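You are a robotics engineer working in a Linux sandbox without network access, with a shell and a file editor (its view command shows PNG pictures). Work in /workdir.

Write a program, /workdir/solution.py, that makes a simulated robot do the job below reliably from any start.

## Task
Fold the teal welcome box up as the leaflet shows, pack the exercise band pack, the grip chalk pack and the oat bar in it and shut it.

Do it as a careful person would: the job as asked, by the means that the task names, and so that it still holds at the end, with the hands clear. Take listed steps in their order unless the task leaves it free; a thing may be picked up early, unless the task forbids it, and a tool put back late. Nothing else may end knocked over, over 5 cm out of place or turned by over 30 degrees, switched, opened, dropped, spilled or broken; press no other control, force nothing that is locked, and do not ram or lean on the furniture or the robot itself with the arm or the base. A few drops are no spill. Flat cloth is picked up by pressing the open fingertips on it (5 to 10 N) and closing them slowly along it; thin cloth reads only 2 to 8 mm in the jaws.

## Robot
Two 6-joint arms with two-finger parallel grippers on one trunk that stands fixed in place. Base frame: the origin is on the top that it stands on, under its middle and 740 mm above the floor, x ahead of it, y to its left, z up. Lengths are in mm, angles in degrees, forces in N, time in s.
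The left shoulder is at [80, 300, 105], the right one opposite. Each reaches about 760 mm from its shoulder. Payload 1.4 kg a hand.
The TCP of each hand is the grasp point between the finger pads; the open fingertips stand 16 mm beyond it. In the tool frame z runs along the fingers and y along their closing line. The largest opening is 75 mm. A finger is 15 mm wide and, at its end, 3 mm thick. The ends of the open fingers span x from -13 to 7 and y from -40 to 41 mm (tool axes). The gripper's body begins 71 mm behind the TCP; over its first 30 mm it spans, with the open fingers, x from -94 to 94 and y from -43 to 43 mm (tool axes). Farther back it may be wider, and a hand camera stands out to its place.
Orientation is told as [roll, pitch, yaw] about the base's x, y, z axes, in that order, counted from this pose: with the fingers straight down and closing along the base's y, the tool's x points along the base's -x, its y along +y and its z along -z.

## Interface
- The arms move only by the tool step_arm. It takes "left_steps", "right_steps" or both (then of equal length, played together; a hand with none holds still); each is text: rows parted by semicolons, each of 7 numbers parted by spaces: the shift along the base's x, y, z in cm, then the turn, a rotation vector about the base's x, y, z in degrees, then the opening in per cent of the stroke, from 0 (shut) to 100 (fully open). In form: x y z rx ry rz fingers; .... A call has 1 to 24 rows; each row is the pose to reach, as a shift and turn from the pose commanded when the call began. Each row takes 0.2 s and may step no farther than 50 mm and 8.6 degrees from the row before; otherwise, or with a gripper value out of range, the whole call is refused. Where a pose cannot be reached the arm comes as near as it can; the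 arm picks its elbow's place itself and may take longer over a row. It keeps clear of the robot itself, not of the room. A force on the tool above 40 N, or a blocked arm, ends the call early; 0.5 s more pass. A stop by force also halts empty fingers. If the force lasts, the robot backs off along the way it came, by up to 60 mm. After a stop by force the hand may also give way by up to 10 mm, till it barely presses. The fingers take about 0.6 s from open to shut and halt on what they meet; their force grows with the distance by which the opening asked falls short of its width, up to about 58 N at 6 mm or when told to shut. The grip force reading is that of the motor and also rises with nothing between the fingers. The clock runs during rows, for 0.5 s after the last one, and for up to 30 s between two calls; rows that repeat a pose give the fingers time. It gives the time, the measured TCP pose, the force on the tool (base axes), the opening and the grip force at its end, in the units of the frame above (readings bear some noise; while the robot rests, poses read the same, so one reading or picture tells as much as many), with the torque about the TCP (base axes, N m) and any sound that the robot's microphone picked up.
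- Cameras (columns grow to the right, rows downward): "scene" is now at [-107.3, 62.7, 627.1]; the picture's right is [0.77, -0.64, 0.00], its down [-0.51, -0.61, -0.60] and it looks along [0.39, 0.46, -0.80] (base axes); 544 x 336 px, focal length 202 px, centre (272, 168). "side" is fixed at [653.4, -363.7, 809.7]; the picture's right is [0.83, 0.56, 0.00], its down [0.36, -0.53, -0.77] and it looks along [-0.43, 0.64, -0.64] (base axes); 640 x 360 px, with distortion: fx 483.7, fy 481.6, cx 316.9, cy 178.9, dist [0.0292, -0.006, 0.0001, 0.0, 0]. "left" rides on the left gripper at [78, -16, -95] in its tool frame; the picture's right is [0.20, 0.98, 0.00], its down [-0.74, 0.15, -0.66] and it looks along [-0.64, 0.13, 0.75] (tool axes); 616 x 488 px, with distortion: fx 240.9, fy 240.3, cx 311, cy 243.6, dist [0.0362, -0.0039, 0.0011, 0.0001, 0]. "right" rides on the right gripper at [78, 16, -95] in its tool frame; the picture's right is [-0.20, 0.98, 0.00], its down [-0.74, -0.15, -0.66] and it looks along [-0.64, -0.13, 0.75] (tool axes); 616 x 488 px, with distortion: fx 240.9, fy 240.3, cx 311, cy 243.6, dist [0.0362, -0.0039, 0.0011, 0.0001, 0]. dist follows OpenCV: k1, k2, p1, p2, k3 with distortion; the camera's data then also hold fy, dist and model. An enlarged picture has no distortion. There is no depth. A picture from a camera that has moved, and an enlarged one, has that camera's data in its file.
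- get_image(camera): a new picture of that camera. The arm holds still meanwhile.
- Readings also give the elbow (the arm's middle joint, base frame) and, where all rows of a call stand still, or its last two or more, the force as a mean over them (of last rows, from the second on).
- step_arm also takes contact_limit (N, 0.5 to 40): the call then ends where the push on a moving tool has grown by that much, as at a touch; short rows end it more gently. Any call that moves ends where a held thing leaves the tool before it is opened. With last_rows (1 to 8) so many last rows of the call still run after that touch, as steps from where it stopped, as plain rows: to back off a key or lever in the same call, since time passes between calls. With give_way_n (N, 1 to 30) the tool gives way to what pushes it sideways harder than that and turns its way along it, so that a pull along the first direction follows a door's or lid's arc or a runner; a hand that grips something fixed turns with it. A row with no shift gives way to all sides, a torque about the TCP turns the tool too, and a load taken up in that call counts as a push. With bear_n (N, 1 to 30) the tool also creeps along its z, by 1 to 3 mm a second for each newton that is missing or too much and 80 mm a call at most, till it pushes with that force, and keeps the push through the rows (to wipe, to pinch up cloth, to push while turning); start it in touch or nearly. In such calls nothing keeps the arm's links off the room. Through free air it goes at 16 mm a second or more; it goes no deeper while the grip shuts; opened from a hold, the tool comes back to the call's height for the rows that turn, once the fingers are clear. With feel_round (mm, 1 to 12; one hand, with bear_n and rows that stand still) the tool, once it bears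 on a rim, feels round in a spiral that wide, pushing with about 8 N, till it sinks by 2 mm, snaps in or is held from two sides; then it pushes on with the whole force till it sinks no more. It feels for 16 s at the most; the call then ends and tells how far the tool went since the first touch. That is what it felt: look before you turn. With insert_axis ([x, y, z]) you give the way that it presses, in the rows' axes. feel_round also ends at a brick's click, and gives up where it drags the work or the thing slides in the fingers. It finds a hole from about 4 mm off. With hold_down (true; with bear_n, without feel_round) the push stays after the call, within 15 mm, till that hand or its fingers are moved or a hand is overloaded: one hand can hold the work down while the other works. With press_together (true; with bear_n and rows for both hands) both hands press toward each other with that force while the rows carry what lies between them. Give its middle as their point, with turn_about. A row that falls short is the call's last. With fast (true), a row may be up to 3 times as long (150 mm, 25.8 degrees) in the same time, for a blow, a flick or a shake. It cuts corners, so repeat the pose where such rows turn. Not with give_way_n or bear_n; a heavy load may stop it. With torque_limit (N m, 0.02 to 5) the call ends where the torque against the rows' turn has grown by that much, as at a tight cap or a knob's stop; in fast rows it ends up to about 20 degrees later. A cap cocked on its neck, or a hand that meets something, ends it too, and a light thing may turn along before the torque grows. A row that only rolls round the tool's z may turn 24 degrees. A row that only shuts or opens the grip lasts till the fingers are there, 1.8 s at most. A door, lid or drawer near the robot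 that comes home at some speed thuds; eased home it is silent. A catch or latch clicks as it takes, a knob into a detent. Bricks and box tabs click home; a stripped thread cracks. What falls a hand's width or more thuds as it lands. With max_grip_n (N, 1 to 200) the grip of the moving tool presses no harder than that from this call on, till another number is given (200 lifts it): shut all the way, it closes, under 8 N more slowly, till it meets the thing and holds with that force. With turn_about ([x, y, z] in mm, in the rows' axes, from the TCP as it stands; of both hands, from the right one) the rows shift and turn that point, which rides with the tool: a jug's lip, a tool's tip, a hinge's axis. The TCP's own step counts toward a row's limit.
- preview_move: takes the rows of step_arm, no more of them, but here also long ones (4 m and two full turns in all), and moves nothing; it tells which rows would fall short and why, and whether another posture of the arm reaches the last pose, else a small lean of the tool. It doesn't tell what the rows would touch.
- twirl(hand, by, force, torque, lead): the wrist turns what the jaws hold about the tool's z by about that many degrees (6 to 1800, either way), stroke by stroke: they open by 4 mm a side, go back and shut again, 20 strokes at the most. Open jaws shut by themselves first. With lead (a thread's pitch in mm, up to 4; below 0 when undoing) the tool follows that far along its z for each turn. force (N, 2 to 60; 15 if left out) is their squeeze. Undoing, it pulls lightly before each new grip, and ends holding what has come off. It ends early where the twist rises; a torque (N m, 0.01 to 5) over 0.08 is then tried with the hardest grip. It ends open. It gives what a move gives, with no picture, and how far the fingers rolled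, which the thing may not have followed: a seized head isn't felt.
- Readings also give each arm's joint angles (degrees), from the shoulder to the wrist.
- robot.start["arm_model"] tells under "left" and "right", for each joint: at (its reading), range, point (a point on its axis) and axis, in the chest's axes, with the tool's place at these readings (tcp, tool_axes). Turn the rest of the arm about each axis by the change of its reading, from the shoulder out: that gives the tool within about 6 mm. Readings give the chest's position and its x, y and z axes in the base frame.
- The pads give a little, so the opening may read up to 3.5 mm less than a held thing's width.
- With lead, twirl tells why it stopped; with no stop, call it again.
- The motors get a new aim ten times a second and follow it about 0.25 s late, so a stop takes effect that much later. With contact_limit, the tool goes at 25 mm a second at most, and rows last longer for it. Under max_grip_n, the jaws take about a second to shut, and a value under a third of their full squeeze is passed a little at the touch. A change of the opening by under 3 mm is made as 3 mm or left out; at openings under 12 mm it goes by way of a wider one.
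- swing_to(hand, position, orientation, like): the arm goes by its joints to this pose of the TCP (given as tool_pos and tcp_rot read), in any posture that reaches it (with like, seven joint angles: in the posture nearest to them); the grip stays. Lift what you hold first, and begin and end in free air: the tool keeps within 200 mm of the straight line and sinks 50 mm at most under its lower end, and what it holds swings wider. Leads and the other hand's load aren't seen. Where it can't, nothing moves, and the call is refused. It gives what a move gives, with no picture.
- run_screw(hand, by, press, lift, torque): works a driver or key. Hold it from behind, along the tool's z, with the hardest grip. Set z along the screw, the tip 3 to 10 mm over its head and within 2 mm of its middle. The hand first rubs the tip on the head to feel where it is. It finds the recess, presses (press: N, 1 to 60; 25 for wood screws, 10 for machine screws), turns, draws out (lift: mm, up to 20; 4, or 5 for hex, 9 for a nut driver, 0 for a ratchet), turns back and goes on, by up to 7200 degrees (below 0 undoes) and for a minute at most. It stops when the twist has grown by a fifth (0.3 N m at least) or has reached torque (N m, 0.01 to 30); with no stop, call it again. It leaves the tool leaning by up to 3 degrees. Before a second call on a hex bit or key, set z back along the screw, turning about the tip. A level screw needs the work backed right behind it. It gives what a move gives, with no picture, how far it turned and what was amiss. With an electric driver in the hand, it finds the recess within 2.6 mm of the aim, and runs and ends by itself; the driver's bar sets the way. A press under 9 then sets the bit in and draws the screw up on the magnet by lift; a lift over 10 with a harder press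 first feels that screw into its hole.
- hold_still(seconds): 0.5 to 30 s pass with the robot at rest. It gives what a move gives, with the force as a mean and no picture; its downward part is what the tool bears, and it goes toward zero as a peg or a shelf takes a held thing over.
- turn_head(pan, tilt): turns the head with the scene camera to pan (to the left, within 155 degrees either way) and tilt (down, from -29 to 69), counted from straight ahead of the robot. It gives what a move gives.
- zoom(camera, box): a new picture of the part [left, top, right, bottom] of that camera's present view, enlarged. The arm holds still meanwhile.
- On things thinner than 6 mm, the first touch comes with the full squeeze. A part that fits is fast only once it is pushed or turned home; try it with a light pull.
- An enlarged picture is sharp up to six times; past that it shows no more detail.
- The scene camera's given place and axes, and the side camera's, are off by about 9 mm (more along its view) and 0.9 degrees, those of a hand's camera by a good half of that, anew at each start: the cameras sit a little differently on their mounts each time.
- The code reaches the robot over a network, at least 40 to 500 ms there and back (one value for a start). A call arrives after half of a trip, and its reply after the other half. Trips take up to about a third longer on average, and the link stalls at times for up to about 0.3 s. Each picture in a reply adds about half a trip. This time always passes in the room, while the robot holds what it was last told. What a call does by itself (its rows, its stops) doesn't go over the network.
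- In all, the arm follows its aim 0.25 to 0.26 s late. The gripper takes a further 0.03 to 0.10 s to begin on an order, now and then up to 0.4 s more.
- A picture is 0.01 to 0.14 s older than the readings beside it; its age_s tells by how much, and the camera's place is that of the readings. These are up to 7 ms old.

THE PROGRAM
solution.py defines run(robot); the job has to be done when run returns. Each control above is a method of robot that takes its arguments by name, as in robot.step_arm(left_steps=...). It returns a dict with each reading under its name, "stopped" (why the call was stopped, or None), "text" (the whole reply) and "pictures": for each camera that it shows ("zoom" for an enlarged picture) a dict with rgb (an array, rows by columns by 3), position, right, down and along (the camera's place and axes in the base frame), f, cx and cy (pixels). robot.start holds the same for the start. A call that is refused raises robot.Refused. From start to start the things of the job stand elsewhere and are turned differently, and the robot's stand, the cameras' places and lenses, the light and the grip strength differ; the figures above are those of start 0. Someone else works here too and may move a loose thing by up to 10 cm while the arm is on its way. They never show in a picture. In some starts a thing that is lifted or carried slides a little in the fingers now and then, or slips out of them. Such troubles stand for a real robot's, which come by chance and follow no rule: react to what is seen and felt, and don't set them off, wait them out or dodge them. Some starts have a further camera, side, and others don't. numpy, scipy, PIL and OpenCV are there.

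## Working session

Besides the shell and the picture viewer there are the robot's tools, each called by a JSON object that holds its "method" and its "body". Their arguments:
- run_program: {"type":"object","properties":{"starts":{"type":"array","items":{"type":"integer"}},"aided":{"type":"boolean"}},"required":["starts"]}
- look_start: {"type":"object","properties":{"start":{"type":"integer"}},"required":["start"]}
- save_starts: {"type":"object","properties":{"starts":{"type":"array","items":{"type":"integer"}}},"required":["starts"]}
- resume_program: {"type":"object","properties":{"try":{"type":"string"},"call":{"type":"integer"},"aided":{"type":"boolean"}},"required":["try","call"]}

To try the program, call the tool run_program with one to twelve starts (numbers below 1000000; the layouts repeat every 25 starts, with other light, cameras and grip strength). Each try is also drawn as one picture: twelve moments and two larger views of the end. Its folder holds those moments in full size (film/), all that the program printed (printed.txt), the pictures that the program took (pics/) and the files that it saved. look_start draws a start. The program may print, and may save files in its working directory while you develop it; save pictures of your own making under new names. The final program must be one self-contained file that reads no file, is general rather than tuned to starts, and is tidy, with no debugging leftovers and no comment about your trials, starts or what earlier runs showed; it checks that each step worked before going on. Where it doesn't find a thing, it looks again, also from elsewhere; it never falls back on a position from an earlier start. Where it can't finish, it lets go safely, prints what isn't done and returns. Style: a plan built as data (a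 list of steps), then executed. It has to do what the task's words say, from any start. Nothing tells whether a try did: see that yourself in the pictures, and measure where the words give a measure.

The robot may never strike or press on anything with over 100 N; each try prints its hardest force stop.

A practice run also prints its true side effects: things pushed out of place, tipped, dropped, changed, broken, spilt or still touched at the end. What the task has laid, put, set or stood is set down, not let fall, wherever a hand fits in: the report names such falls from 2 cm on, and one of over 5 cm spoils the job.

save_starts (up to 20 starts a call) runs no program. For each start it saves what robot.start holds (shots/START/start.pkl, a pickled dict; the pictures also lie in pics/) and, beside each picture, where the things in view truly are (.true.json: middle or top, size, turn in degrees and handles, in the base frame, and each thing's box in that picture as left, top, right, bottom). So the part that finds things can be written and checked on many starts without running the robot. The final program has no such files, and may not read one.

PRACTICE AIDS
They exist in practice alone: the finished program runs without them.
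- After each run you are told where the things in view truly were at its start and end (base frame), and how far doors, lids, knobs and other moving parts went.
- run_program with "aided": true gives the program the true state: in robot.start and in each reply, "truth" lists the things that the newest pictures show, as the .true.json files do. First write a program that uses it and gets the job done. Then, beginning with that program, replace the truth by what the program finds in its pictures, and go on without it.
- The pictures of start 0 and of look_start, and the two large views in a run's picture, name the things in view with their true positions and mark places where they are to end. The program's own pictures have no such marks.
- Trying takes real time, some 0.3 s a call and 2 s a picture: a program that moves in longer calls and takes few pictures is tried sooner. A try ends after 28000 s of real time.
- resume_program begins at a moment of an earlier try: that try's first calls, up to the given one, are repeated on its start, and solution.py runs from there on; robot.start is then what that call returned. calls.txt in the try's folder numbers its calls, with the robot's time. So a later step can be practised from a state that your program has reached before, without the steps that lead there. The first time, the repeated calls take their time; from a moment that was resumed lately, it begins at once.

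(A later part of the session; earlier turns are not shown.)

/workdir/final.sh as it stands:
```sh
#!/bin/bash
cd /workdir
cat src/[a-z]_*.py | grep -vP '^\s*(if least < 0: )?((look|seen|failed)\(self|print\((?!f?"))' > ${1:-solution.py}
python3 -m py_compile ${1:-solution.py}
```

{"method": "run_program", "body": {"starts": [84,81], "aided": true}}

```text
start 84: the program ran to its end; ended at 1423 s after 587 calls; force stops 0; side effects: none; picture: runs/079_start84/film.png
truly, at the start (base frame, mm): teal welcome box middle [243.0, 197.0, 2.0], turned 80.0 degrees; exercise band pack middle [21.0, 606.0, 17.0], turned 76.0 degrees; teal welcome box inside top [239.0, 198.0, 3.0], turned 80.0 degrees; grip chalk pack middle [106.0, 578.0, 17.0], turned 72.0 degrees; oat bar middle [187.0, 552.0, 16.0], turned 69.0 degrees; teal welcome box right front ear middle [342.0, 290.0, 2.0], turned to -0.0 degrees (shut 90.0, open 0.0); teal welcome box front wall middle [324.0, 183.0, 2.0], turned to -0.0 degrees (shut 90.0, open 0.0); teal welcome box right outer wall middle [263.0, 313.0, 2.0], turned to -0.0 degrees (shut 90.0, open 0.0); teal welcome box right wall top middle [269.0, 345.0, 2.0], turned to 0.0 degrees (shut 90.0, open 0.0); teal welcome box right inner wall middle [275.0, 376.0, 2.0], turned to 0.0 degrees (shut 90.0, open 0.0); teal welcome box right back ear middle [181.0, 318.0, 2.0], turned to 0.0 degrees (shut 90.0, open 0.0); teal welcome box left front ear middle [304.0, 76.0, 2.0], turned to -0.0 degrees (shut 90.0, open 0.0); teal welcome box back wall middle [161.0, 212.0, 2.0], turned to -0.0 degrees (shut 90.0, open 0.0); teal welcome box left outer wall middle [222.0, 82.0, 2.0], turned to -0.0 degrees (shut 90.0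, open 0.0); teal welcome box right lid wing middle [98.0, 323.0, 2.0], turned to 0.0 degrees (shut 90.0, open 0.0); teal welcome box left wall top middle [217.0, 50.0, 2.0], turned to 0.0 degrees (shut 90.0, open 0.0)
truly, at the end (base frame, mm): teal welcome box middle [255.0, -5.0, 2.0], turned -92.0 degrees; exercise band pack middle [256.0, 4.0, 12.0], turned -91.0 degrees; grip chalk pack middle [256.0, 4.0, 29.0], turned -92.0 degrees; oat bar middle [256.0, 5.0, 45.0], turned -91.0 degrees; teal welcome box right wall top middle [253.0, -90.0, 60.0], turned to 89.0 degrees (shut 90.0, open 0.0); teal welcome box right outer wall middle [253.0, -93.0, 31.0], turned to 89.5 degrees (shut 90.0, open 0.0); teal welcome box right front ear middle [222.0, -89.0, 29.0], turned to 89.8 degrees (shut 90.0, open 0.0); teal welcome box right inner wall middle [253.0, -86.0, 31.0], turned to 90.3 degrees (shut 90.0, open 0.0); teal welcome box right back ear middle [283.0, -90.0, 29.0], turned to 89.9 degrees (shut 90.0, open 0.0); teal welcome box left wall top middle [258.0, 81.0, 60.0], turned to 87.5 degrees (shut 90.0, open 0.0); teal welcome box left outer wall middle [258.0, 84.0, 31.0], turned to 89.5 degrees (shut 90.0, open 0.0); teal welcome box left front ear middle [227.0, 81.0, 29.0], turned to 89.5 degrees (shut 90.0, open 0.0); teal welcome box right lid wing middle [254.0, -78.0, 36.0], turned to 100.8 degrees (shut 90.0, open 0.0); teal welcome box left inner wall middle [258.0, 77.0, 31.0], turned to 91.8 degrees (shut 90.0, open 0.0); teal welcome box left back ear middle [288.0, 80.0, 29.0], turned to 89.5 degrees (shut 90.0, open 0.0); teal welcome box left lid wing middle [258.0, 67.0, 37.0], turned to 103.2 degrees (shut 90.0, open 0.0)
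truly, parts that move: teal welcome box right front ear turns from 90 (shut) to 0 (open) degrees: -0 at the start, -7.4 to 158.3 on the way, 89.8 at the end; teal welcome box front wall turns from 90 (shut) to 0 (open) degrees: -0 at the start, -0 to 140 on the way, 89.3 at the end; teal welcome box right outer wall turns from 90 (shut) to 0 (open) degrees: -0 at the start, -0 to 90.5 on the way, 89.5 at the end; teal welcome box right wall top turns from 90 (shut) to 0 (open) degrees: 0 at the start, 0 to 98.3 on the way, 89 at the end; teal welcome box right inner wall turns from 90 (shut) to 0 (open) degrees: 0 at the start, 0 to 106.4 on the way, 90.3 at the end; teal welcome box right back ear turns from 90 (shut) to 0 (open) degrees: 0 at the start, 0 to 158.1 on the way, 89.9 at the end; teal welcome box left front ear turns from 90 (shut) to 0 (open) degrees: -0 at the start, -7.4 to 156 on the way, 89.5 at the end; teal welcome box back wall turns from 90 (shut) to 0 (open) degrees: -0 at the start, -0 to 134.2 on the way, 91 at the end
                                                                                                                                                                                                                                                                                                                                                                                                                                                                                                                                                                                                                                                                                                                                                                                                                                                                                                                                                                                                                                                                                                                                                                                                                                                                                                                                                                                         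                                                                                                                                                                                                                                                                                                                                                                                                                                                                                                                                                                                                                                                                                                                                                                                                                                                                                                                                                                      

box 255,-5,2 y-2 t0 bw?=91 fw?=89 lbe=90 lfe=90 liw=92 llw?=103 low=90 lwt=88 l?=92 rbe=90 rfe=90 riw=90 rlw=101 row=90 rwt=89 tf?=88 exerc [256.   4.  12.] y-91 t0 grip  [256.   4.  29.] y-92 t0 oat b [256.   5.  45.] y-91 t0

start 81: the program ran to its end; ended at 1492 s after 590 calls; force stops 0; side effects: none; picture: runs/079_start81/film.png
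truly, at the start (base frame, mm): teal welcome box middle [237.0, 194.0, 2.0], turned 80.0 degrees; exercise band pack middle [33.0, 522.0, 17.0], turned 105.0 degrees; teal welcome box inside top [233.0, 195.0, 3.0], turned 80.0 degrees; grip chalk pack middle [121.0, 539.0, 17.0], turned 101.0 degrees; oat bar middle [205.0, 555.0, 16.0], turned 98.0 degrees; teal welcome box right front ear middle [336.0, 287.0, 2.0], turned to -0.0 degrees (shut 90.0, open 0.0); teal welcome box front wall middle [319.0, 180.0, 2.0], turned to -0.0 degrees (shut 90.0, open 0.0); teal welcome box right outer wall middle [257.0, 310.0, 2.0], turned to -0.0 degrees (shut 90.0, open 0.0); teal welcome box right wall top middle [263.0, 342.0, 2.0], turned to 0.0 degrees (shut 90.0, open 0.0); teal welcome box right inner wall middle [268.0, 373.0, 2.0], turned to 0.0 degrees (shut 90.0, open 0.0); teal welcome box right back ear middle [176.0, 315.0, 2.0], turned to 0.0 degrees (shut 90.0, open 0.0); teal welcome box left front ear middle [299.0, 73.0, 2.0], turned to -0.0 degrees (shut 90.0, open 0.0); teal welcome box back wall middle [155.0, 209.0, 2.0], turned to -0.0 degrees (shut 90.0, open 0.0); teal welcome box left outer wall middle [217.0, 79.0, 2.0], turned to -0.0 degrees (shut 90.0, open 0.0); teal welcome box right lid wing middle [92.0, 320.0, 2.0], turned to 0.0 degrees (shut 90.0, open 0.0); teal welcome box left wall top middle [212.0, 47.0, 2.0], turned to 0.0 degrees (shut 90.0, open 0.0)
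truly, at the end (base frame, mm): teal welcome box middle [246.0, -8.0, 2.0], turned -90.0 degrees; exercise band pack middle [247.0, -5.0, 12.0], turned -91.0 degrees; teal welcome box inside top [250.0, -8.0, 3.0], turned -90.0 degrees; grip chalk pack middle [250.0, -11.0, 29.0], turned -91.0 degrees; oat bar middle [248.0, -6.0, 45.0], turned -90.0 degrees; teal welcome box right wall top middle [245.0, -93.0, 60.0], turned to 88.7 degrees (shut 90.0, open 0.0); teal welcome box right outer wall middle [245.0, -97.0, 31.0], turned to 89.5 degrees (shut 90.0, open 0.0); welcome box board middle [126.0, 540.0, 4.0], turned 101.0 degrees; teal welcome box right front ear middle [215.0, -93.0, 29.0], turned to 89.5 degrees (shut 90.0, open 0.0); teal welcome box right back ear middle [275.0, -93.0, 29.0], turned to 89.6 degrees (shut 90.0, open 0.0); teal welcome box right inner wall middle [245.0, -89.0, 31.0], turned to 90.6 degrees (shut 90.0, open 0.0); teal welcome box left wall top middle [247.0, 77.0, 60.0], turned to 87.6 degrees (shut 90.0, open 0.0); teal welcome box left outer wall middle [247.0, 80.0, 31.0], turned to 89.5 degrees (shut 90.0, open 0.0); teal welcome box right lid wing middle [246.0, -81.0, 36.0], turned to 100.4 degrees (shut 90.0, open 0.0); teal welcome box left front ear middle [216.0, 77.0, 29.0], turned to 89.5 degrees (shut 90.0, open 0.0); teal welcome box left back ear middle [277.0, 77.0, 29.0], turned to 89.5 degrees (shut 90.0, open 0.0)
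truly, parts that move: teal welcome box right front ear turns from 90 (shut) to 0 (open) degrees: -0 at the start, -8.1 to 158.1 on the way, 89.5 at the end; teal welcome box front wall turns from 90 (shut) to 0 (open) degrees: -0 at the start, -0 to 140.4 on the way, 89.4 at the end; teal welcome box right outer wall turns from 90 (shut) to 0 (open) degrees: -0 at the start, -0 to 90.5 on the way, 89.5 at the end; teal welcome box right wall top turns from 90 (shut) to 0 (open) degrees: 0 at the start, 0 to 98.4 on the way, 88.7 at the end; teal welcome box right inner wall turns from 90 (shut) to 0 (open) degrees: 0 at the start, 0 to 107.8 on the way, 90.6 at the end; teal welcome box right back ear turns from 90 (shut) to 0 (open) degrees: 0 at the start, -0.3 to 159.5 on the way, 89.6 at the end; teal welcome box left front ear turns from 90 (shut) to 0 (open) degrees: -0 at the start, -8.1 to 157.1 on the way, 89.5 at the end; teal welcome box back wall turns from 90 (shut) to 0 (open) degrees: -0 at the start, -0.1 to 134.4 on the way, 91 at the end
                                                                                                                                                                                                                                                                                                                                                                                                                                                                                                                                                                                                                                                                                                                                                                                                                                                                                                                                                                                                                                                                                                                                                                                                                                                                                                                                                                              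                                                                                                                                                                                                                                                                                                                                                                                                                                                                                                                                                                                                                                                                                                                                                                                                                                                                                                                                                                                 

box 246,-8,2 y0 t0 bw?=91 fw?=89 lbe=90 lfe=90 liw?=92 llw?=103 low=90 lwt=88 l?=92 rbe=90 rfe=90 riw=91 rlw=100 row=90 rwt=89 tf?=88 exerc [247.  -5.  12.] y-91 t0 grip  [250. -11.  29.] y-91 t0 oat b [248.  -6.  45.] y-90 t0
```

```bash
cd /workdir && sed -n '505,535p' runs/078_start84/calls.txt | tr '\n' ';'; echo; grep -n "hold_still\|zoom" runs/078_start84/calls.txt | tail -24 | tr '\n' ';'; echo; for s in 84 81; do grep -o "seen #[0-9]* [^/]*/[0-9]*" runs/079_start$s/printed.txt | awk '{split($NF,a,"/"); printf "%s %.2f; ", $2, a[1]/a[2]}'; echo; done; awk '/^STEP 12/{s=1} /^STEP 13/{s=0} s' runs/079_start84/printed.txt | cut -c1-150
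```

```text
505 1238.5 s step_arm;506 1240.6 s step_arm;507 1242.6 s step_arm;508 1244.6 s step_arm;509 1246.7 s step_arm;510 1248.7 s step_arm;511 1250.1 s step_arm;512 1266.0 s hold_still;513 1269.2 s step_arm;514 1271.0 s step_arm;515 1276.6 s step_arm;516 1279.2 s step_arm;517 1281.1 s step_arm;518 1286.0 s step_arm;519 1286.4 s zoom;520 1289.7 s turn_head;521 1290.0 s get_image;522 1290.7 s zoom;523 1294.2 s step_arm;524 1295.9 s step_arm;525 1296.2 s zoom;526 1299.7 s step_arm;527 1301.5 s step_arm;528 1301.8 s zoom;529 1310.8 s step_arm;530 1312.7 s step_arm;531 1315.9 s step_arm;532 1321.0 s step_arm;533 1324.0 s step_arm;534 1332.4 s step_arm;535 1334.0 s step_arm;
441:441 1088.5 s zoom;453:453 1110.1 s zoom;469:469 1153.8 s zoom;483:483 1186.7 s zoom;495:495 1214.1 s zoom;503:503 1231.1 s zoom;512:512 1266.0 s hold_still;519:519 1286.4 s zoom;522:522 1290.7 s zoom;525:525 1296.2 s zoom;528:528 1301.8 s zoom;536:536 1334.3 s zoom;544:544 1351.9 s zoom;551:551 1383.3 s hold_still;558:558 1404.3 s zoom;561:561 1409.7 s zoom;569:569 1426.9 s zoom;578:578 1461.8 s hold_still;585:585 1481.9 s zoom;594:594 1517.9 s hold_still;600:600 1532.5 s zoom;607:607 1545.6 s zoom;639:639 1635.8 s zoom;654:654 1676.6 s hold_still;
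#154 0.96; #175 0.92; #186 0.92; #187 0.92; #194 0.91; #201 0.83; #213 0.77; #227 0.77; #229 0.76; #237 0.75; #248 0.44; #251 0.65; #265 0.68; #267 0.80; #272 0.91; #290 0.71; #318 0.83; #329 0.84; #334 0.89; #371 0.86; #382 0.86; #390 0.87; #391 0.88; #405 0.88; #415 0.85; #429 0.90; #441 0.81; #456 0.88; #470 0.87; #479 0.89; #501 0.80; #504 0.80; #510 0.79; #526 0.72; #542 0.75; #552 0.71; #586 0.92; 
#154 0.96; #175 0.76; #186 0.93; #187 0.94; #195 0.92; #205 0.92; #216 0.78; #230 0.88; #232 0.88; #240 0.86; #251 0.76; #265 0.89; #267 0.85; #272 0.89; #291 0.80; #323 0.85; #335 0.85; #340 0.90; #374 0.90; #386 0.89; #394 0.87; #395 0.89; #408 0.91; #418 0.88; #432 0.91; #441 0.88; #457 0.89; #472 0.88; #479 0.89; #501 0.83; #504 0.79; #510 0.76; #526 0.74; #544 0.73; #553 0.73; #589 0.95; 
STEP 12 fold the left wing in t=1126 cpu=118
ANCHOR right [-0.2  0.7  1.4 -1.  -1.1 -0.5]
  seen #470 [246.7  -4.7  -0.7] 222/256 f=90 b=92 l=-3 t=2  | box 253,-3,2 y0 t0 bw?=90 fw?=90 lbe?=90 lfe=90 liw=91 low=90 lwt=88 rbe=90 rfe=90 riw=9
    tuck held #478 r[ 55.2  38.4 193. ] F[-0.7  1.7  1.7] g2.1 box 255,-3,2 y-1 t0 bw=90 fw?=90 lbe?=90 lfe?=90 liw?=91 low?=90 lwt=88 rbe=90 rfe=90 r
  seen #479 [248.8  -4.4  -1.2] 209/235   | box 255,-3,2 y-1 t0 bw=90 fw?=90 lbe?=90 lfe?=90 liw?=91 low?=90 lwt=88 rbe=90 rfe=90 riw=90 row=90 rwt=89
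    sweep 13 f2.0 s1.00 lag-4.4/0.0 #483 l[ 45.5 114.9 122.7] F[4.7 1.2 0.6] g0.0 box 254,-3,2 y0 t0 bw=90 fw?=90 lbe=90 lfe=90 liw=91 llw=10 low=90 l
    sweep 49 f1.3 s1.00 lag4.5/0.0 #485 l[ 31.7 109.9 122. ] F[4.9 3.4 0.7] g0.0 box 253,-3,2 y0 t0 bw=91 fw?=90 lbe=90 lfe=90 liw=91 llw=29 low=90 lw
    sweep 85 f2.3 s1.00 lag1.8/0.0 #487 l[ 14.9  87.6 121.6] F[2.7 2.9 1.1] g0.0 box 254,-3,2 y0 t0 bw=91 fw=90 lbe=90 lfe=90 liw=91 llw=78 low=90 lwt
    sweep 121 f2.9 s1.00 lag-0.3/0.0 #489 l[ 19.   61.6 122.1] F[1.  1.5 1.5] g0.0 box 254,-3,2 y-1 t0 bw=91 fw=90 lbe=90 lfe=90 liw=91 llw=124 low=90
    sweep 157 f2.8 s1.00 lag-2.1/0.0 #491 l[ 38.4  45.5 125.8] F[-2.9  3.1 -1.9] g0.0 box 254,-3,2 y-1 t0 bw=90 fw=90 lbe=90 lfe=90 liw=91 llw=164 low
    sweep 166 f2.4 s1.00 lag-2.2/0.0 #493 l[ 43.5  44.3 125.4] F[-2.8  2.9 -2. ] g0.0 box 255,-3,2 y-1 t0 bw=90 fw=90 lbe=90 lfe=90 liw=91 llw=172 low
  seen #501 [249.3  -4.8  -2.1] 201/250 l=-2 t=-0 lw=95 [-19, -89, -103] | box 256,-3,2 y-2 t0 bw?=90 fw?=90 lbe=90 lfe=90 liw=91 llw?=103 low=90 lwt=
CHECKPOINT s12 call 501
```

```bash
cd /workdir && ./final.sh && cp solution.py old/final_080.py && diff old/final_078.py solution.py; wc solution.py; python3 -c "import ast;ast.parse(open('solution.py').read())"; ls
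```

```text
789a790
>         self.gaze = None      # the point that the head faces
805a807
>         self.gaze = point
923,924c925,932
<         """Measure the box's place, and the creases named in spread, with the head camera."""
<         box = self.box
---
>         """Measure the box's place, and the creases named in spread, with the head camera. It is truest at the first gaze."""
>         def fits(box):
>             return self.match(self.close_up(rot_z(box[2]) @ at + [*box[:2], 0], half), box, {"box": place, **(spread or {})}, guesses)
> 
>         if self.gaze is not GAZES[0]:
>             self.face(GAZES[0])
>         if fits(self.box):
>             return
926c934
<             if self.match(self.close_up(rot_z(box[2]) @ at + [*box[:2], 0], half), box, {"box": place, **(spread or {})}, guesses):
---
>             if fits(search_box(self.face(point), self.box, {**self.folds, **guesses[0]})):
928d935
<             box = search_box(self.face(point), box, {**self.folds, **guesses[0]})
 2074 13262 98731 solution.py
__pycache__
exp
final.sh
mk.sh
old
pics
py
runs
shots
solution.py
src
start0
tmp
tools
```

{"method": "run_program", "body": {"starts": [88,89,90,91,92,93,94,95,96,97,98,99]}}

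```text
start 88: the program ran to its end; ended at 1275 s after 561 calls; force stops 0; side effects: none; picture: runs/080_start88/film.png
truly, at the start (base frame, mm): teal welcome box middle [232.0, 243.0, 2.0], turned 90.0 degrees; exercise band pack middle [52.0, 560.0, 17.0], turned 99.0 degrees; teal welcome box inside top [228.0, 243.0, 3.0], turned 90.0 degrees; grip chalk pack middle [142.0, 568.0, 17.0], turned 95.0 degrees; oat bar middle [226.0, 575.0, 16.0], turned 92.0 degrees; teal welcome box front wall middle [314.0, 244.0, 2.0], turned to 0.0 degrees (shut 90.0, open 0.0); teal welcome box right front ear middle [313.0, 352.0, 2.0], turned to -0.0 degrees (shut 90.0, open 0.0); teal welcome box left front ear middle [313.0, 135.0, 2.0], turned to -0.0 degrees (shut 90.0, open 0.0); teal welcome box right outer wall middle [232.0, 361.0, 2.0], turned to -0.0 degrees (shut 90.0, open 0.0); teal welcome box right wall top middle [232.0, 393.0, 2.0], turned to 0.0 degrees (shut 90.0, open 0.0); teal welcome box right inner wall middle [231.0, 425.0, 2.0], turned to 0.0 degrees (shut 90.0, open 0.0); teal welcome box left outer wall middle [232.0, 126.0, 2.0], turned to -0.0 degrees (shut 90.0, open 0.0); teal welcome box back wall middle [148.0, 243.0, 2.0], turned to -0.0 degrees (shut 90.0, open 0.0); teal welcome box right back ear middle [150.0, 352.0, 2.0], turned to 0.0 degrees (shut 90.0, open 0.0); teal welcome box left wall top middle [232.0, 94.0, 2.0], turned to 0.0 degrees (shut 90.0, open 0.0); teal welcome box left inner wall middle [232.0, 62.0, 2.0], turned to 0.0 degrees (shut 90.0, open 0.0)
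truly, at the end (base frame, mm): teal welcome box middle [249.0, -8.0, 2.0], turned -90.0 degrees; exercise band pack middle [248.0, 3.0, 12.0], turned -90.0 degrees; teal welcome box inside top [253.0, -8.0, 3.0], turned -90.0 degrees; grip chalk pack middle [249.0, 1.0, 29.0], turned -90.0 degrees; oat bar middle [250.0, -2.0, 45.0], turned -90.0 degrees; teal welcome box right wall top middle [249.0, -93.0, 60.0], turned to 89.7 degrees (shut 90.0, open 0.0); teal welcome box right outer wall middle [249.0, -97.0, 31.0], turned to 89.5 degrees (shut 90.0, open 0.0); teal welcome box right front ear middle [218.0, -93.0, 29.0], turned to 89.5 degrees (shut 90.0, open 0.0); teal welcome box left wall top middle [249.0, 77.0, 60.0], turned to 86.7 degrees (shut 90.0, open 0.0); teal welcome box left outer wall middle [249.0, 80.0, 31.0], turned to 89.5 degrees (shut 90.0, open 0.0); teal welcome box right inner wall middle [249.0, -90.0, 31.0], turned to 89.6 degrees (shut 90.0, open 0.0); teal welcome box right back ear middle [279.0, -93.0, 29.0], turned to 89.7 degrees (shut 90.0, open 0.0); teal welcome box left front ear middle [219.0, 77.0, 29.0], turned to 89.5 degrees (shut 90.0, open 0.0); teal welcome box left back ear middle [279.0, 77.0, 29.0], turned to 89.5 degrees (shut 90.0, open 0.0); teal welcome box left inner wall middle [249.0, 73.0, 31.0], turned to 92.5 degrees (shut 90.0, open 0.0); teal welcome box right lid wing middle [250.0, -82.0, 36.0], turned to 99.4 degrees (shut 90.0, open 0.0)
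truly, parts that move: teal welcome box front wall turns from 90 (shut) to 0 (open) degrees: 0 at the start, 0 to 140.5 on the way, 89.2 at the end; teal welcome box right front ear turns from 90 (shut) to 0 (open) degrees: -0 at the start, -8.3 to 157.4 on the way, 89.5 at the end; teal welcome box left front ear turns from 90 (shut) to 0 (open) degrees: -0 at the start, -8.3 to 156.4 on the way, 89.5 at the end; teal welcome box right outer wall turns from 90 (shut) to 0 (open) degrees: -0 at the start, -0 to 90.6 on the way, 89.5 at the end; teal welcome box right wall top turns from 90 (shut) to 0 (open) degrees: 0 at the start, -0.1 to 98.2 on the way, 89.7 at the end; teal welcome box right inner wall turns from 90 (shut) to 0 (open) degrees: 0 at the start, 0 to 105.5 on the way, 89.6 at the end; teal welcome box left outer wall turns from 90 (shut) to 0 (open) degrees: -0 at the start, -0.6 to 90.5 on the way, 89.5 at the end; teal welcome box back wall turns from 90 (shut) to 0 (open) degrees: -0 at the start, -0.1 to 134.6 on the way, 91.2 at the end
The box is folded, packed and shut.

start 89: the program ran to its end; ended at 1314 s after 567 calls; force stops 0; side effects: none; picture: runs/080_start89/film.png
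truly, at the start (base frame, mm): teal welcome box middle [237.0, 230.0, 2.0], turned 96.0 degrees; exercise band pack middle [61.0, 606.0, 17.0], turned 81.0 degrees; teal welcome box inside top [233.0, 230.0, 3.0], turned 96.0 degrees; grip chalk pack middle [149.0, 586.0, 17.0], turned 78.0 degrees; oat bar middle [232.0, 568.0, 16.0], turned 74.0 degrees; teal welcome box front wall middle [319.0, 239.0, 2.0], turned to 0.0 degrees (shut 90.0, open 0.0); teal welcome box right front ear middle [306.0, 347.0, 2.0], turned to -0.0 degrees (shut 90.0, open 0.0); teal welcome box left front ear middle [329.0, 131.0, 2.0], turned to -0.0 degrees (shut 90.0, open 0.0); teal welcome box right outer wall middle [224.0, 347.0, 2.0], turned to -0.0 degrees (shut 90.0, open 0.0); teal welcome box right wall top middle [220.0, 379.0, 2.0], turned to 0.0 degrees (shut 90.0, open 0.0); teal welcome box right inner wall middle [217.0, 411.0, 2.0], turned to 0.0 degrees (shut 90.0, open 0.0); teal welcome box left outer wall middle [249.0, 113.0, 2.0], turned to -0.0 degrees (shut 90.0, open 0.0); teal welcome box back wall middle [154.0, 221.0, 2.0], turned to -0.0 degrees (shut 90.0, open 0.0); teal welcome box right back ear middle [144.0, 329.0, 2.0], turned to 0.0 degrees (shut 90.0, open 0.0); teal welcome box left wall top middle [253.0, 81.0, 2.0], turned to 0.0 degrees (shut 90.0, open 0.0); teal welcome box left inner wall middle [256.0, 50.0, 2.0], turned to 0.0 degrees (shut 90.0, open 0.0)
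truly, at the end (base frame, mm): teal welcome box middle [255.0, 0.0, 2.0], turned -90.0 degrees; exercise band pack middle [258.0, 5.0, 12.0], turned -90.0 degrees; teal welcome box inside top [259.0, 0.0, 3.0], turned -90.0 degrees; grip chalk pack middle [257.0, 5.0, 28.0], turned -89.0 degrees; oat bar middle [257.0, 6.0, 45.0], turned -89.0 degrees; teal welcome box left wall top middle [255.0, 85.0, 60.0], turned to 87.6 degrees (shut 90.0, open 0.0); teal welcome box left outer wall middle [255.0, 89.0, 31.0], turned to 89.5 degrees (shut 90.0, open 0.0); teal welcome box right wall top middle [255.0, -85.0, 60.0], turned to 89.0 degrees (shut 90.0, open 0.0); teal welcome box left front ear middle [225.0, 85.0, 29.0], turned to 89.5 degrees (shut 90.0, open 0.0); teal welcome box right outer wall middle [255.0, -88.0, 31.0], turned to 89.5 degrees (shut 90.0, open 0.0); teal welcome box right front ear middle [224.0, -85.0, 29.0], turned to 89.6 degrees (shut 90.0, open 0.0); teal welcome box left inner wall middle [255.0, 82.0, 31.0], turned to 91.7 degrees (shut 90.0, open 0.0); teal welcome box left back ear middle [285.0, 85.0, 29.0], turned to 89.5 degrees (shut 90.0, open 0.0); teal welcome box right inner wall middle [255.0, -81.0, 31.0], turned to 90.3 degrees (shut 90.0, open 0.0); teal welcome box right back ear middle [285.0, -85.0, 29.0], turned to 89.7 degrees (shut 90.0, open 0.0); teal welcome box left lid wing middle [256.0, 72.0, 37.0], turned to 103.2 degrees (shut 90.0, open 0.0)
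truly, parts that move: teal welcome box front wall turns from 90 (shut) to 0 (open) degrees: 0 at the start, 0 to 140.6 on the way, 89.3 at the end; teal welcome box right front ear turns from 90 (shut) to 0 (open) degrees: -0 at the start, -8.6 to 158.3 on the way, 89.6 at the end; teal welcome box left front ear turns from 90 (shut) to 0 (open) degrees: -0 at the start, -8.6 to 156.1 on the way, 89.5 at the end; teal welcome box right outer wall turns from 90 (shut) to 0 (open) degrees: -0 at the start, -0 to 90.6 on the way, 89.5 at the end; teal welcome box right wall top turns from 90 (shut) to 0 (open) degrees: 0 at the start, 0 to 98.3 on the way, 89 at the end; teal welcome box right inner wall turns from 90 (shut) to 0 (open) degrees: 0 at the start, 0 to 108.3 on the way, 90.3 at the end; teal welcome box left outer wall turns from 90 (shut) to 0 (open) degrees: -0 at the start, -0.5 to 90.5 on the way, 89.5 at the end; teal welcome box back wall turns from 90 (shut) to 0 (open) degrees: -0 at the start, -0.1 to 133.2 on the way, 91.1 at the end
The box is folded, packed and shut.

start 90: the program ran to its end; ended at 1357 s after 553 calls; force stops 0; side effects: none; picture: runs/080_start90/film.png
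truly, at the start (base frame, mm): teal welcome box middle [207.0, 192.0, 2.0], turned 106.0 degrees; exercise band pack middle [26.0, 548.0, 17.0], turned 102.0 degrees; teal welcome box inside top [203.0, 191.0, 3.0], turned 106.0 degrees; grip chalk pack middle [115.0, 560.0, 17.0], turned 98.0 degrees; oat bar middle [199.0, 572.0, 16.0], turned 95.0 degrees; teal welcome box front wall middle [286.0, 216.0, 2.0], turned to 0.0 degrees (shut 90.0, open 0.0); teal welcome box right front ear middle [255.0, 320.0, 2.0], turned to -0.0 degrees (shut 90.0, open 0.0); teal welcome box left front ear middle [316.0, 111.0, 2.0], turned to -0.0 degrees (shut 90.0, open 0.0); teal welcome box right outer wall middle [174.0, 305.0, 2.0], turned to -0.0 degrees (shut 90.0, open 0.0); teal welcome box right wall top middle [165.0, 336.0, 2.0], turned to 0.0 degrees (shut 90.0, open 0.0); teal welcome box right inner wall middle [156.0, 367.0, 2.0], turned to 0.0 degrees (shut 90.0, open 0.0); teal welcome box left outer wall middle [240.0, 80.0, 2.0], turned to -0.0 degrees (shut 90.0, open 0.0); teal welcome box left wall top middle [249.0, 49.0, 2.0], turned to 0.0 degrees (shut 90.0, open 0.0); teal welcome box back wall middle [127.0, 169.0, 2.0], turned to -0.0 degrees (shut 90.0, open 0.0); teal welcome box right back ear middle [98.0, 274.0, 2.0], turned to 0.0 degrees (shut 90.0, open 0.0); teal welcome box left inner wall middle [258.0, 18.0, 2.0], turned to 0.0 degrees (shut 90.0, open 0.0)
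truly, at the end (base frame, mm): teal welcome box middle [246.0, -5.0, 2.0], turned -91.0 degrees; exercise band pack middle [247.0, -1.0, 12.0], turned -91.0 degrees; teal welcome box inside top [250.0, -5.0, 3.0], turned -91.0 degrees; grip chalk pack middle [247.0, 0.0, 29.0], turned -90.0 degrees; oat bar middle [246.0, 2.0, 45.0], turned -91.0 degrees; teal welcome box right wall top middle [244.0, -90.0, 60.0], turned to 88.6 degrees (shut 90.0, open 0.0); teal welcome box left wall top middle [248.0, 80.0, 60.0], turned to 87.8 degrees (shut 90.0, open 0.0); teal welcome box right outer wall middle [244.0, -94.0, 31.0], turned to 89.5 degrees (shut 90.0, open 0.0); teal welcome box left outer wall middle [248.0, 84.0, 31.0], turned to 89.5 degrees (shut 90.0, open 0.0); teal welcome box right front ear middle [214.0, -89.0, 29.0], turned to 89.9 degrees (shut 90.0, open 0.0); teal welcome box left front ear middle [217.0, 81.0, 29.0], turned to 89.5 degrees (shut 90.0, open 0.0); teal welcome box right back ear middle [274.0, -90.0, 29.0], turned to 90.0 degrees (shut 90.0, open 0.0); teal welcome box right inner wall middle [244.0, -86.0, 31.0], turned to 90.6 degrees (shut 90.0, open 0.0); teal welcome box left back ear middle [277.0, 80.0, 29.0], turned to 89.5 degrees (shut 90.0, open 0.0); teal welcome box left inner wall middle [247.0, 76.0, 31.0], turned to 91.5 degrees (shut 90.0, open 0.0); teal welcome box right lid wing middle [245.0, -79.0, 36.0], turned to 99.3 degrees (shut 90.0, open 0.0)
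truly, parts that move: teal welcome box front wall turns from 90 (shut) to 0 (open) degrees: 0 at the start, 0 to 140.5 on the way, 89.3 at the end; teal welcome box right front ear turns from 90 (shut) to 0 (open) degrees: -0 at the start, -8.5 to 159.2 on the way, 89.9 at the end; teal welcome box left front ear turns from 90 (shut) to 0 (open) degrees: -0 at the start, -8.5 to 156.2 on the way, 89.5 at the end; teal welcome box right outer wall turns from 90 (shut) to 0 (open) degrees: -0 at the start, -0 to 90.6 on the way, 89.5 at the end; teal welcome box right wall top turns from 90 (shut) to 0 (open) degrees: 0 at the start, 0 to 98.2 on the way, 88.6 at the end; teal welcome box right inner wall turns from 90 (shut) to 0 (open) degrees: 0 at the start, 0 to 109 on the way, 90.6 at the end; teal welcome box left outer wall turns from 90 (shut) to 0 (open) degrees: -0 at the start, -0.6 to 90.6 on the way, 89.5 at the end; teal welcome box left wall top turns from 90 (shut) to 0 (open) degrees: 0 at the start, 0 to 92.2 on the way, 87.8 at the end
The box is folded, packed and shut.

start 91: the program ran to its end; ended at 1323 s after 575 calls; force stops 0; side effects: none; picture: runs/080_start91/film.png
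truly, at the start (base frame, mm): teal welcome box middle [215.0, 245.0, 2.0], turned 84.0 degrees; exercise band pack middle [57.0, 518.0, 17.0], turned 107.0 degrees; teal welcome box inside top [211.0, 245.0, 3.0], turned 84.0 degrees; grip chalk pack middle [145.0, 538.0, 17.0], turned 103.0 degrees; oat bar middle [227.0, 557.0, 16.0], turned 100.0 degrees; teal welcome box right front ear middle [307.0, 344.0, 2.0], turned to -0.0 degrees (shut 90.0, open 0.0); teal welcome box front wall middle [297.0, 236.0, 2.0], turned to 0.0 degrees (shut 90.0, open 0.0); teal welcome box right outer wall middle [227.0, 361.0, 2.0], turned to -0.0 degrees (shut 90.0, open 0.0); teal welcome box right wall top middle [230.0, 394.0, 2.0], turned to 0.0 degrees (shut 90.0, open 0.0); teal welcome box left front ear middle [285.0, 128.0, 2.0], turned to -0.0 degrees (shut 90.0, open 0.0); teal welcome box right inner wall middle [233.0, 425.0, 2.0], turned to 0.0 degrees (shut 90.0, open 0.0); teal welcome box left outer wall middle [203.0, 128.0, 2.0], turned to -0.0 degrees (shut 90.0, open 0.0); teal welcome box right back ear middle [145.0, 361.0, 2.0], turned to 0.0 degrees (shut 90.0, open 0.0); teal welcome box back wall middle [132.0, 253.0, 2.0], turned to -0.0 degrees (shut 90.0, open 0.0); teal welcome box left wall top middle [200.0, 95.0, 2.0], turned to 0.0 degrees (shut 90.0, open 0.0); teal welcome box left inner wall middle [197.0, 64.0, 2.0], turned to 0.0 degrees (shut 90.0, open 0.0)
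truly, at the end (base frame, mm): teal welcome box middle [254.0, -1.0, 2.0], turned -89.0 degrees; exercise band pack middle [254.0, 6.0, 12.0], turned -90.0 degrees; teal welcome box inside top [258.0, -1.0, 3.0], turned -89.0 degrees; grip chalk pack middle [253.0, 8.0, 29.0], turned -90.0 degrees; oat bar middle [254.0, 8.0, 45.0], turned -90.0 degrees; welcome box board middle [150.0, 539.0, 4.0], turned 103.0 degrees; teal welcome box left wall top middle [253.0, 84.0, 60.0], turned to 87.4 degrees (shut 90.0, open 0.0); teal welcome box right wall top middle [254.0, -86.0, 60.0], turned to 88.6 degrees (shut 90.0, open 0.0); teal welcome box left outer wall middle [253.0, 88.0, 31.0], turned to 89.5 degrees (shut 90.0, open 0.0); teal welcome box right outer wall middle [254.0, -90.0, 31.0], turned to 89.5 degrees (shut 90.0, open 0.0); teal welcome box left front ear middle [222.0, 84.0, 29.0], turned to 89.5 degrees (shut 90.0, open 0.0); teal welcome box right front ear middle [224.0, -86.0, 29.0], turned to 89.9 degrees (shut 90.0, open 0.0); teal welcome box left back ear middle [283.0, 84.0, 29.0], turned to 89.5 degrees (shut 90.0, open 0.0); teal welcome box left inner wall middle [253.0, 80.0, 31.0], turned to 91.9 degrees (shut 90.0, open 0.0); teal welcome box right inner wall middle [254.0, -82.0, 31.0], turned to 90.7 degrees (shut 90.0, open 0.0); teal welcome box right back ear middle [284.0, -86.0, 29.0], turned to 89.8 degrees (shut 90.0, open 0.0)
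truly, parts that move: teal welcome box right front ear turns from 90 (shut) to 0 (open) degrees: -0 at the start, -7.6 to 158.7 on the way, 89.9 at the end; teal welcome box front wall turns from 90 (shut) to 0 (open) degrees: 0 at the start, 0 to 140.1 on the way, 89.4 at the end; teal welcome box right outer wall turns from 90 (shut) to 0 (open) degrees: -0 at the start, -0 to 90.6 on the way, 89.5 at the end; teal welcome box right wall top turns from 90 (shut) to 0 (open) degrees: 0 at the start, 0 to 98.4 on the way, 88.6 at the end; teal welcome box left front ear turns from 90 (shut) to 0 (open) degrees: -0 at the start, -7.6 to 156.4 on the way, 89.5 at the end; teal welcome box right inner wall turns from 90 (shut) to 0 (open) degrees: 0 at the start, 0 to 109.9 on the way, 90.7 at the end; teal welcome box left outer wall turns from 90 (shut) to 0 (open) degrees: -0 at the start, -0.5 to 90.5 on the way, 89.5 at the end; teal welcome box right back ear turns from 90 (shut) to 0 (open) degrees: 0 at the start, -0.1 to 162.2 on the way, 89.8 at the end
The box is folded, packed and shut.

start 92: the program ran to its end; ended at 1272 s after 549 calls; force stops 0; side effects: none; picture: runs/080_start92/film.png
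truly, at the start (base frame, mm): teal welcome box middle [196.0, 83.0, 2.0], turned 116.0 degrees; exercise band pack middle [29.0, 498.0, 17.0], turned 79.0 degrees; teal welcome box inside top [192.0, 82.0, 3.0], turned 116.0 degrees; grip chalk pack middle [116.0, 475.0, 17.0], turned 76.0 degrees; oat bar middle [198.0, 454.0, 16.0], turned 72.0 degrees; teal welcome box right front ear middle [221.0, 217.0, 2.0], turned to -0.0 degrees (shut 90.0, open 0.0); teal welcome box front wall middle [270.0, 120.0, 2.0], turned to 0.0 degrees (shut 90.0, open 0.0); teal welcome box left inner wall middle [277.0, -79.0, 2.0], turned to 0.0 degrees (shut 90.0, open 0.0); teal welcome box right outer wall middle [144.0, 189.0, 2.0], turned to -0.0 degrees (shut 90.0, open 0.0); teal welcome box right wall top middle [129.0, 218.0, 2.0], turned to 0.0 degrees (shut 90.0, open 0.0); teal welcome box left wall top middle [262.0, -51.0, 2.0], turned to 0.0 degrees (shut 90.0, open 0.0); teal welcome box left front ear middle [317.0, 22.0, 2.0], turned to -0.0 degrees (shut 90.0, open 0.0); teal welcome box right inner wall middle [115.0, 246.0, 2.0], turned to 0.0 degrees (shut 90.0, open 0.0); teal welcome box left outer wall middle [248.0, -22.0, 2.0], turned to -0.0 degrees (shut 90.0, open 0.0); welcome box board middle [121.0, 474.0, 4.0], turned 76.0 degrees; teal welcome box left back ear middle [171.0, -50.0, 2.0], turned to 0.0 degrees (shut 90.0, open 0.0)
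truly, at the end (base frame, mm): teal welcome box middle [249.0, -1.0, 2.0], turned -90.0 degrees; exercise band pack middle [251.0, 0.0, 12.0], turned -89.0 degrees; teal welcome box inside top [253.0, -1.0, 3.0], turned -90.0 degrees; grip chalk pack middle [252.0, 4.0, 29.0], turned -90.0 degrees; oat bar middle [252.0, 0.0, 45.0], turned -90.0 degrees; welcome box board middle [121.0, 474.0, 4.0], turned 76.0 degrees; teal welcome box right wall top middle [249.0, -86.0, 60.0], turned to 89.4 degrees (shut 90.0, open 0.0); teal welcome box right outer wall middle [249.0, -90.0, 31.0], turned to 89.5 degrees (shut 90.0, open 0.0); teal welcome box left wall top middle [248.0, 84.0, 60.0], turned to 88.6 degrees (shut 90.0, open 0.0); teal welcome box left outer wall middle [248.0, 87.0, 31.0], turned to 89.5 degrees (shut 90.0, open 0.0); teal welcome box right front ear middle [219.0, -87.0, 29.0], turned to 89.6 degrees (shut 90.0, open 0.0); teal welcome box right inner wall middle [249.0, -83.0, 31.0], turned to 89.9 degrees (shut 90.0, open 0.0); teal welcome box left front ear middle [217.0, 84.0, 29.0], turned to 89.5 degrees (shut 90.0, open 0.0); teal welcome box right back ear middle [279.0, -86.0, 29.0], turned to 89.6 degrees (shut 90.0, open 0.0); teal welcome box left inner wall middle [248.0, 80.0, 31.0], turned to 90.7 degrees (shut 90.0, open 0.0); teal welcome box left back ear middle [278.0, 84.0, 29.0], turned to 89.5 degrees (shut 90.0, open 0.0)
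truly, parts that move: teal welcome box right front ear turns from 90 (shut) to 0 (open) degrees: -0 at the start, -8.4 to 159.3 on the way, 89.6 at the end; teal welcome box front wall turns from 90 (shut) to 0 (open) degrees: 0 at the start, 0 to 140.5 on the way, 89.3 at the end; teal welcome box left inner wall turns from 90 (shut) to 0 (open) degrees: 0 at the start, 0 to 107.2 on the way, 90.7 at the end; teal welcome box right outer wall turns from 90 (shut) to 0 (open) degrees: -0 at the start, -0 to 90.6 on the way, 89.5 at the end; teal welcome box right wall top turns from 90 (shut) to 0 (open) degrees: 0 at the start, -0.1 to 98.1 on the way, 89.4 at the end; teal welcome box left wall top turns from 90 (shut) to 0 (open) degrees: 0 at the start, -0.1 to 93.1 on the way, 88.6 at the end; teal welcome box left front ear turns from 90 (shut) to 0 (open) degrees: -0 at the start, -8.4 to 158.4 on the way, 89.5 at the end; teal welcome box right inner wall turns from 90 (shut) to 0 (open) degrees: 0 at the start, 0 to 107.6 on the way, 89.9 at the end
The box is folded, packed and shut.

start 93: the program ran to its end; ended at 1289 s after 594 calls; force stops 0; side effects: none; picture: runs/080_start93/film.png
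truly, at the start (base frame, mm): teal welcome box middle [224.0, 242.0, 2.0], turned 76.0 degrees; exercise band pack middle [44.0, 579.0, 17.0], turned 88.0 degrees; teal welcome box inside top [220.0, 243.0, 3.0], turned 76.0 degrees; grip chalk pack middle [133.0, 569.0, 17.0], turned 84.0 degrees; oat bar middle [218.0, 560.0, 16.0], turned 81.0 degrees; teal welcome box right front ear middle [330.0, 328.0, 2.0], turned to -0.0 degrees (shut 90.0, open 0.0); teal welcome box front wall middle [305.0, 222.0, 2.0], turned to 0.0 degrees (shut 90.0, open 0.0); teal welcome box right outer wall middle [253.0, 356.0, 2.0], turned to -0.0 degrees (shut 90.0, open 0.0); teal welcome box right wall top middle [261.0, 388.0, 2.0], turned to 0.0 degrees (shut 90.0, open 0.0); teal welcome box right inner wall middle [268.0, 419.0, 2.0], turned to 0.0 degrees (shut 90.0, open 0.0); teal welcome box left front ear middle [277.0, 117.0, 2.0], turned to -0.0 degrees (shut 90.0, open 0.0); teal welcome box right back ear middle [171.0, 368.0, 2.0], turned to 0.0 degrees (shut 90.0, open 0.0); teal welcome box back wall middle [144.0, 263.0, 2.0], turned to -0.0 degrees (shut 90.0, open 0.0); teal welcome box left outer wall middle [196.0, 128.0, 2.0], turned to -0.0 degrees (shut 90.0, open 0.0); teal welcome box left wall top middle [188.0, 97.0, 2.0], turned to 0.0 degrees (shut 90.0, open 0.0); teal welcome box left back ear middle [119.0, 157.0, 2.0], turned to 0.0 degrees (shut 90.0, open 0.0)
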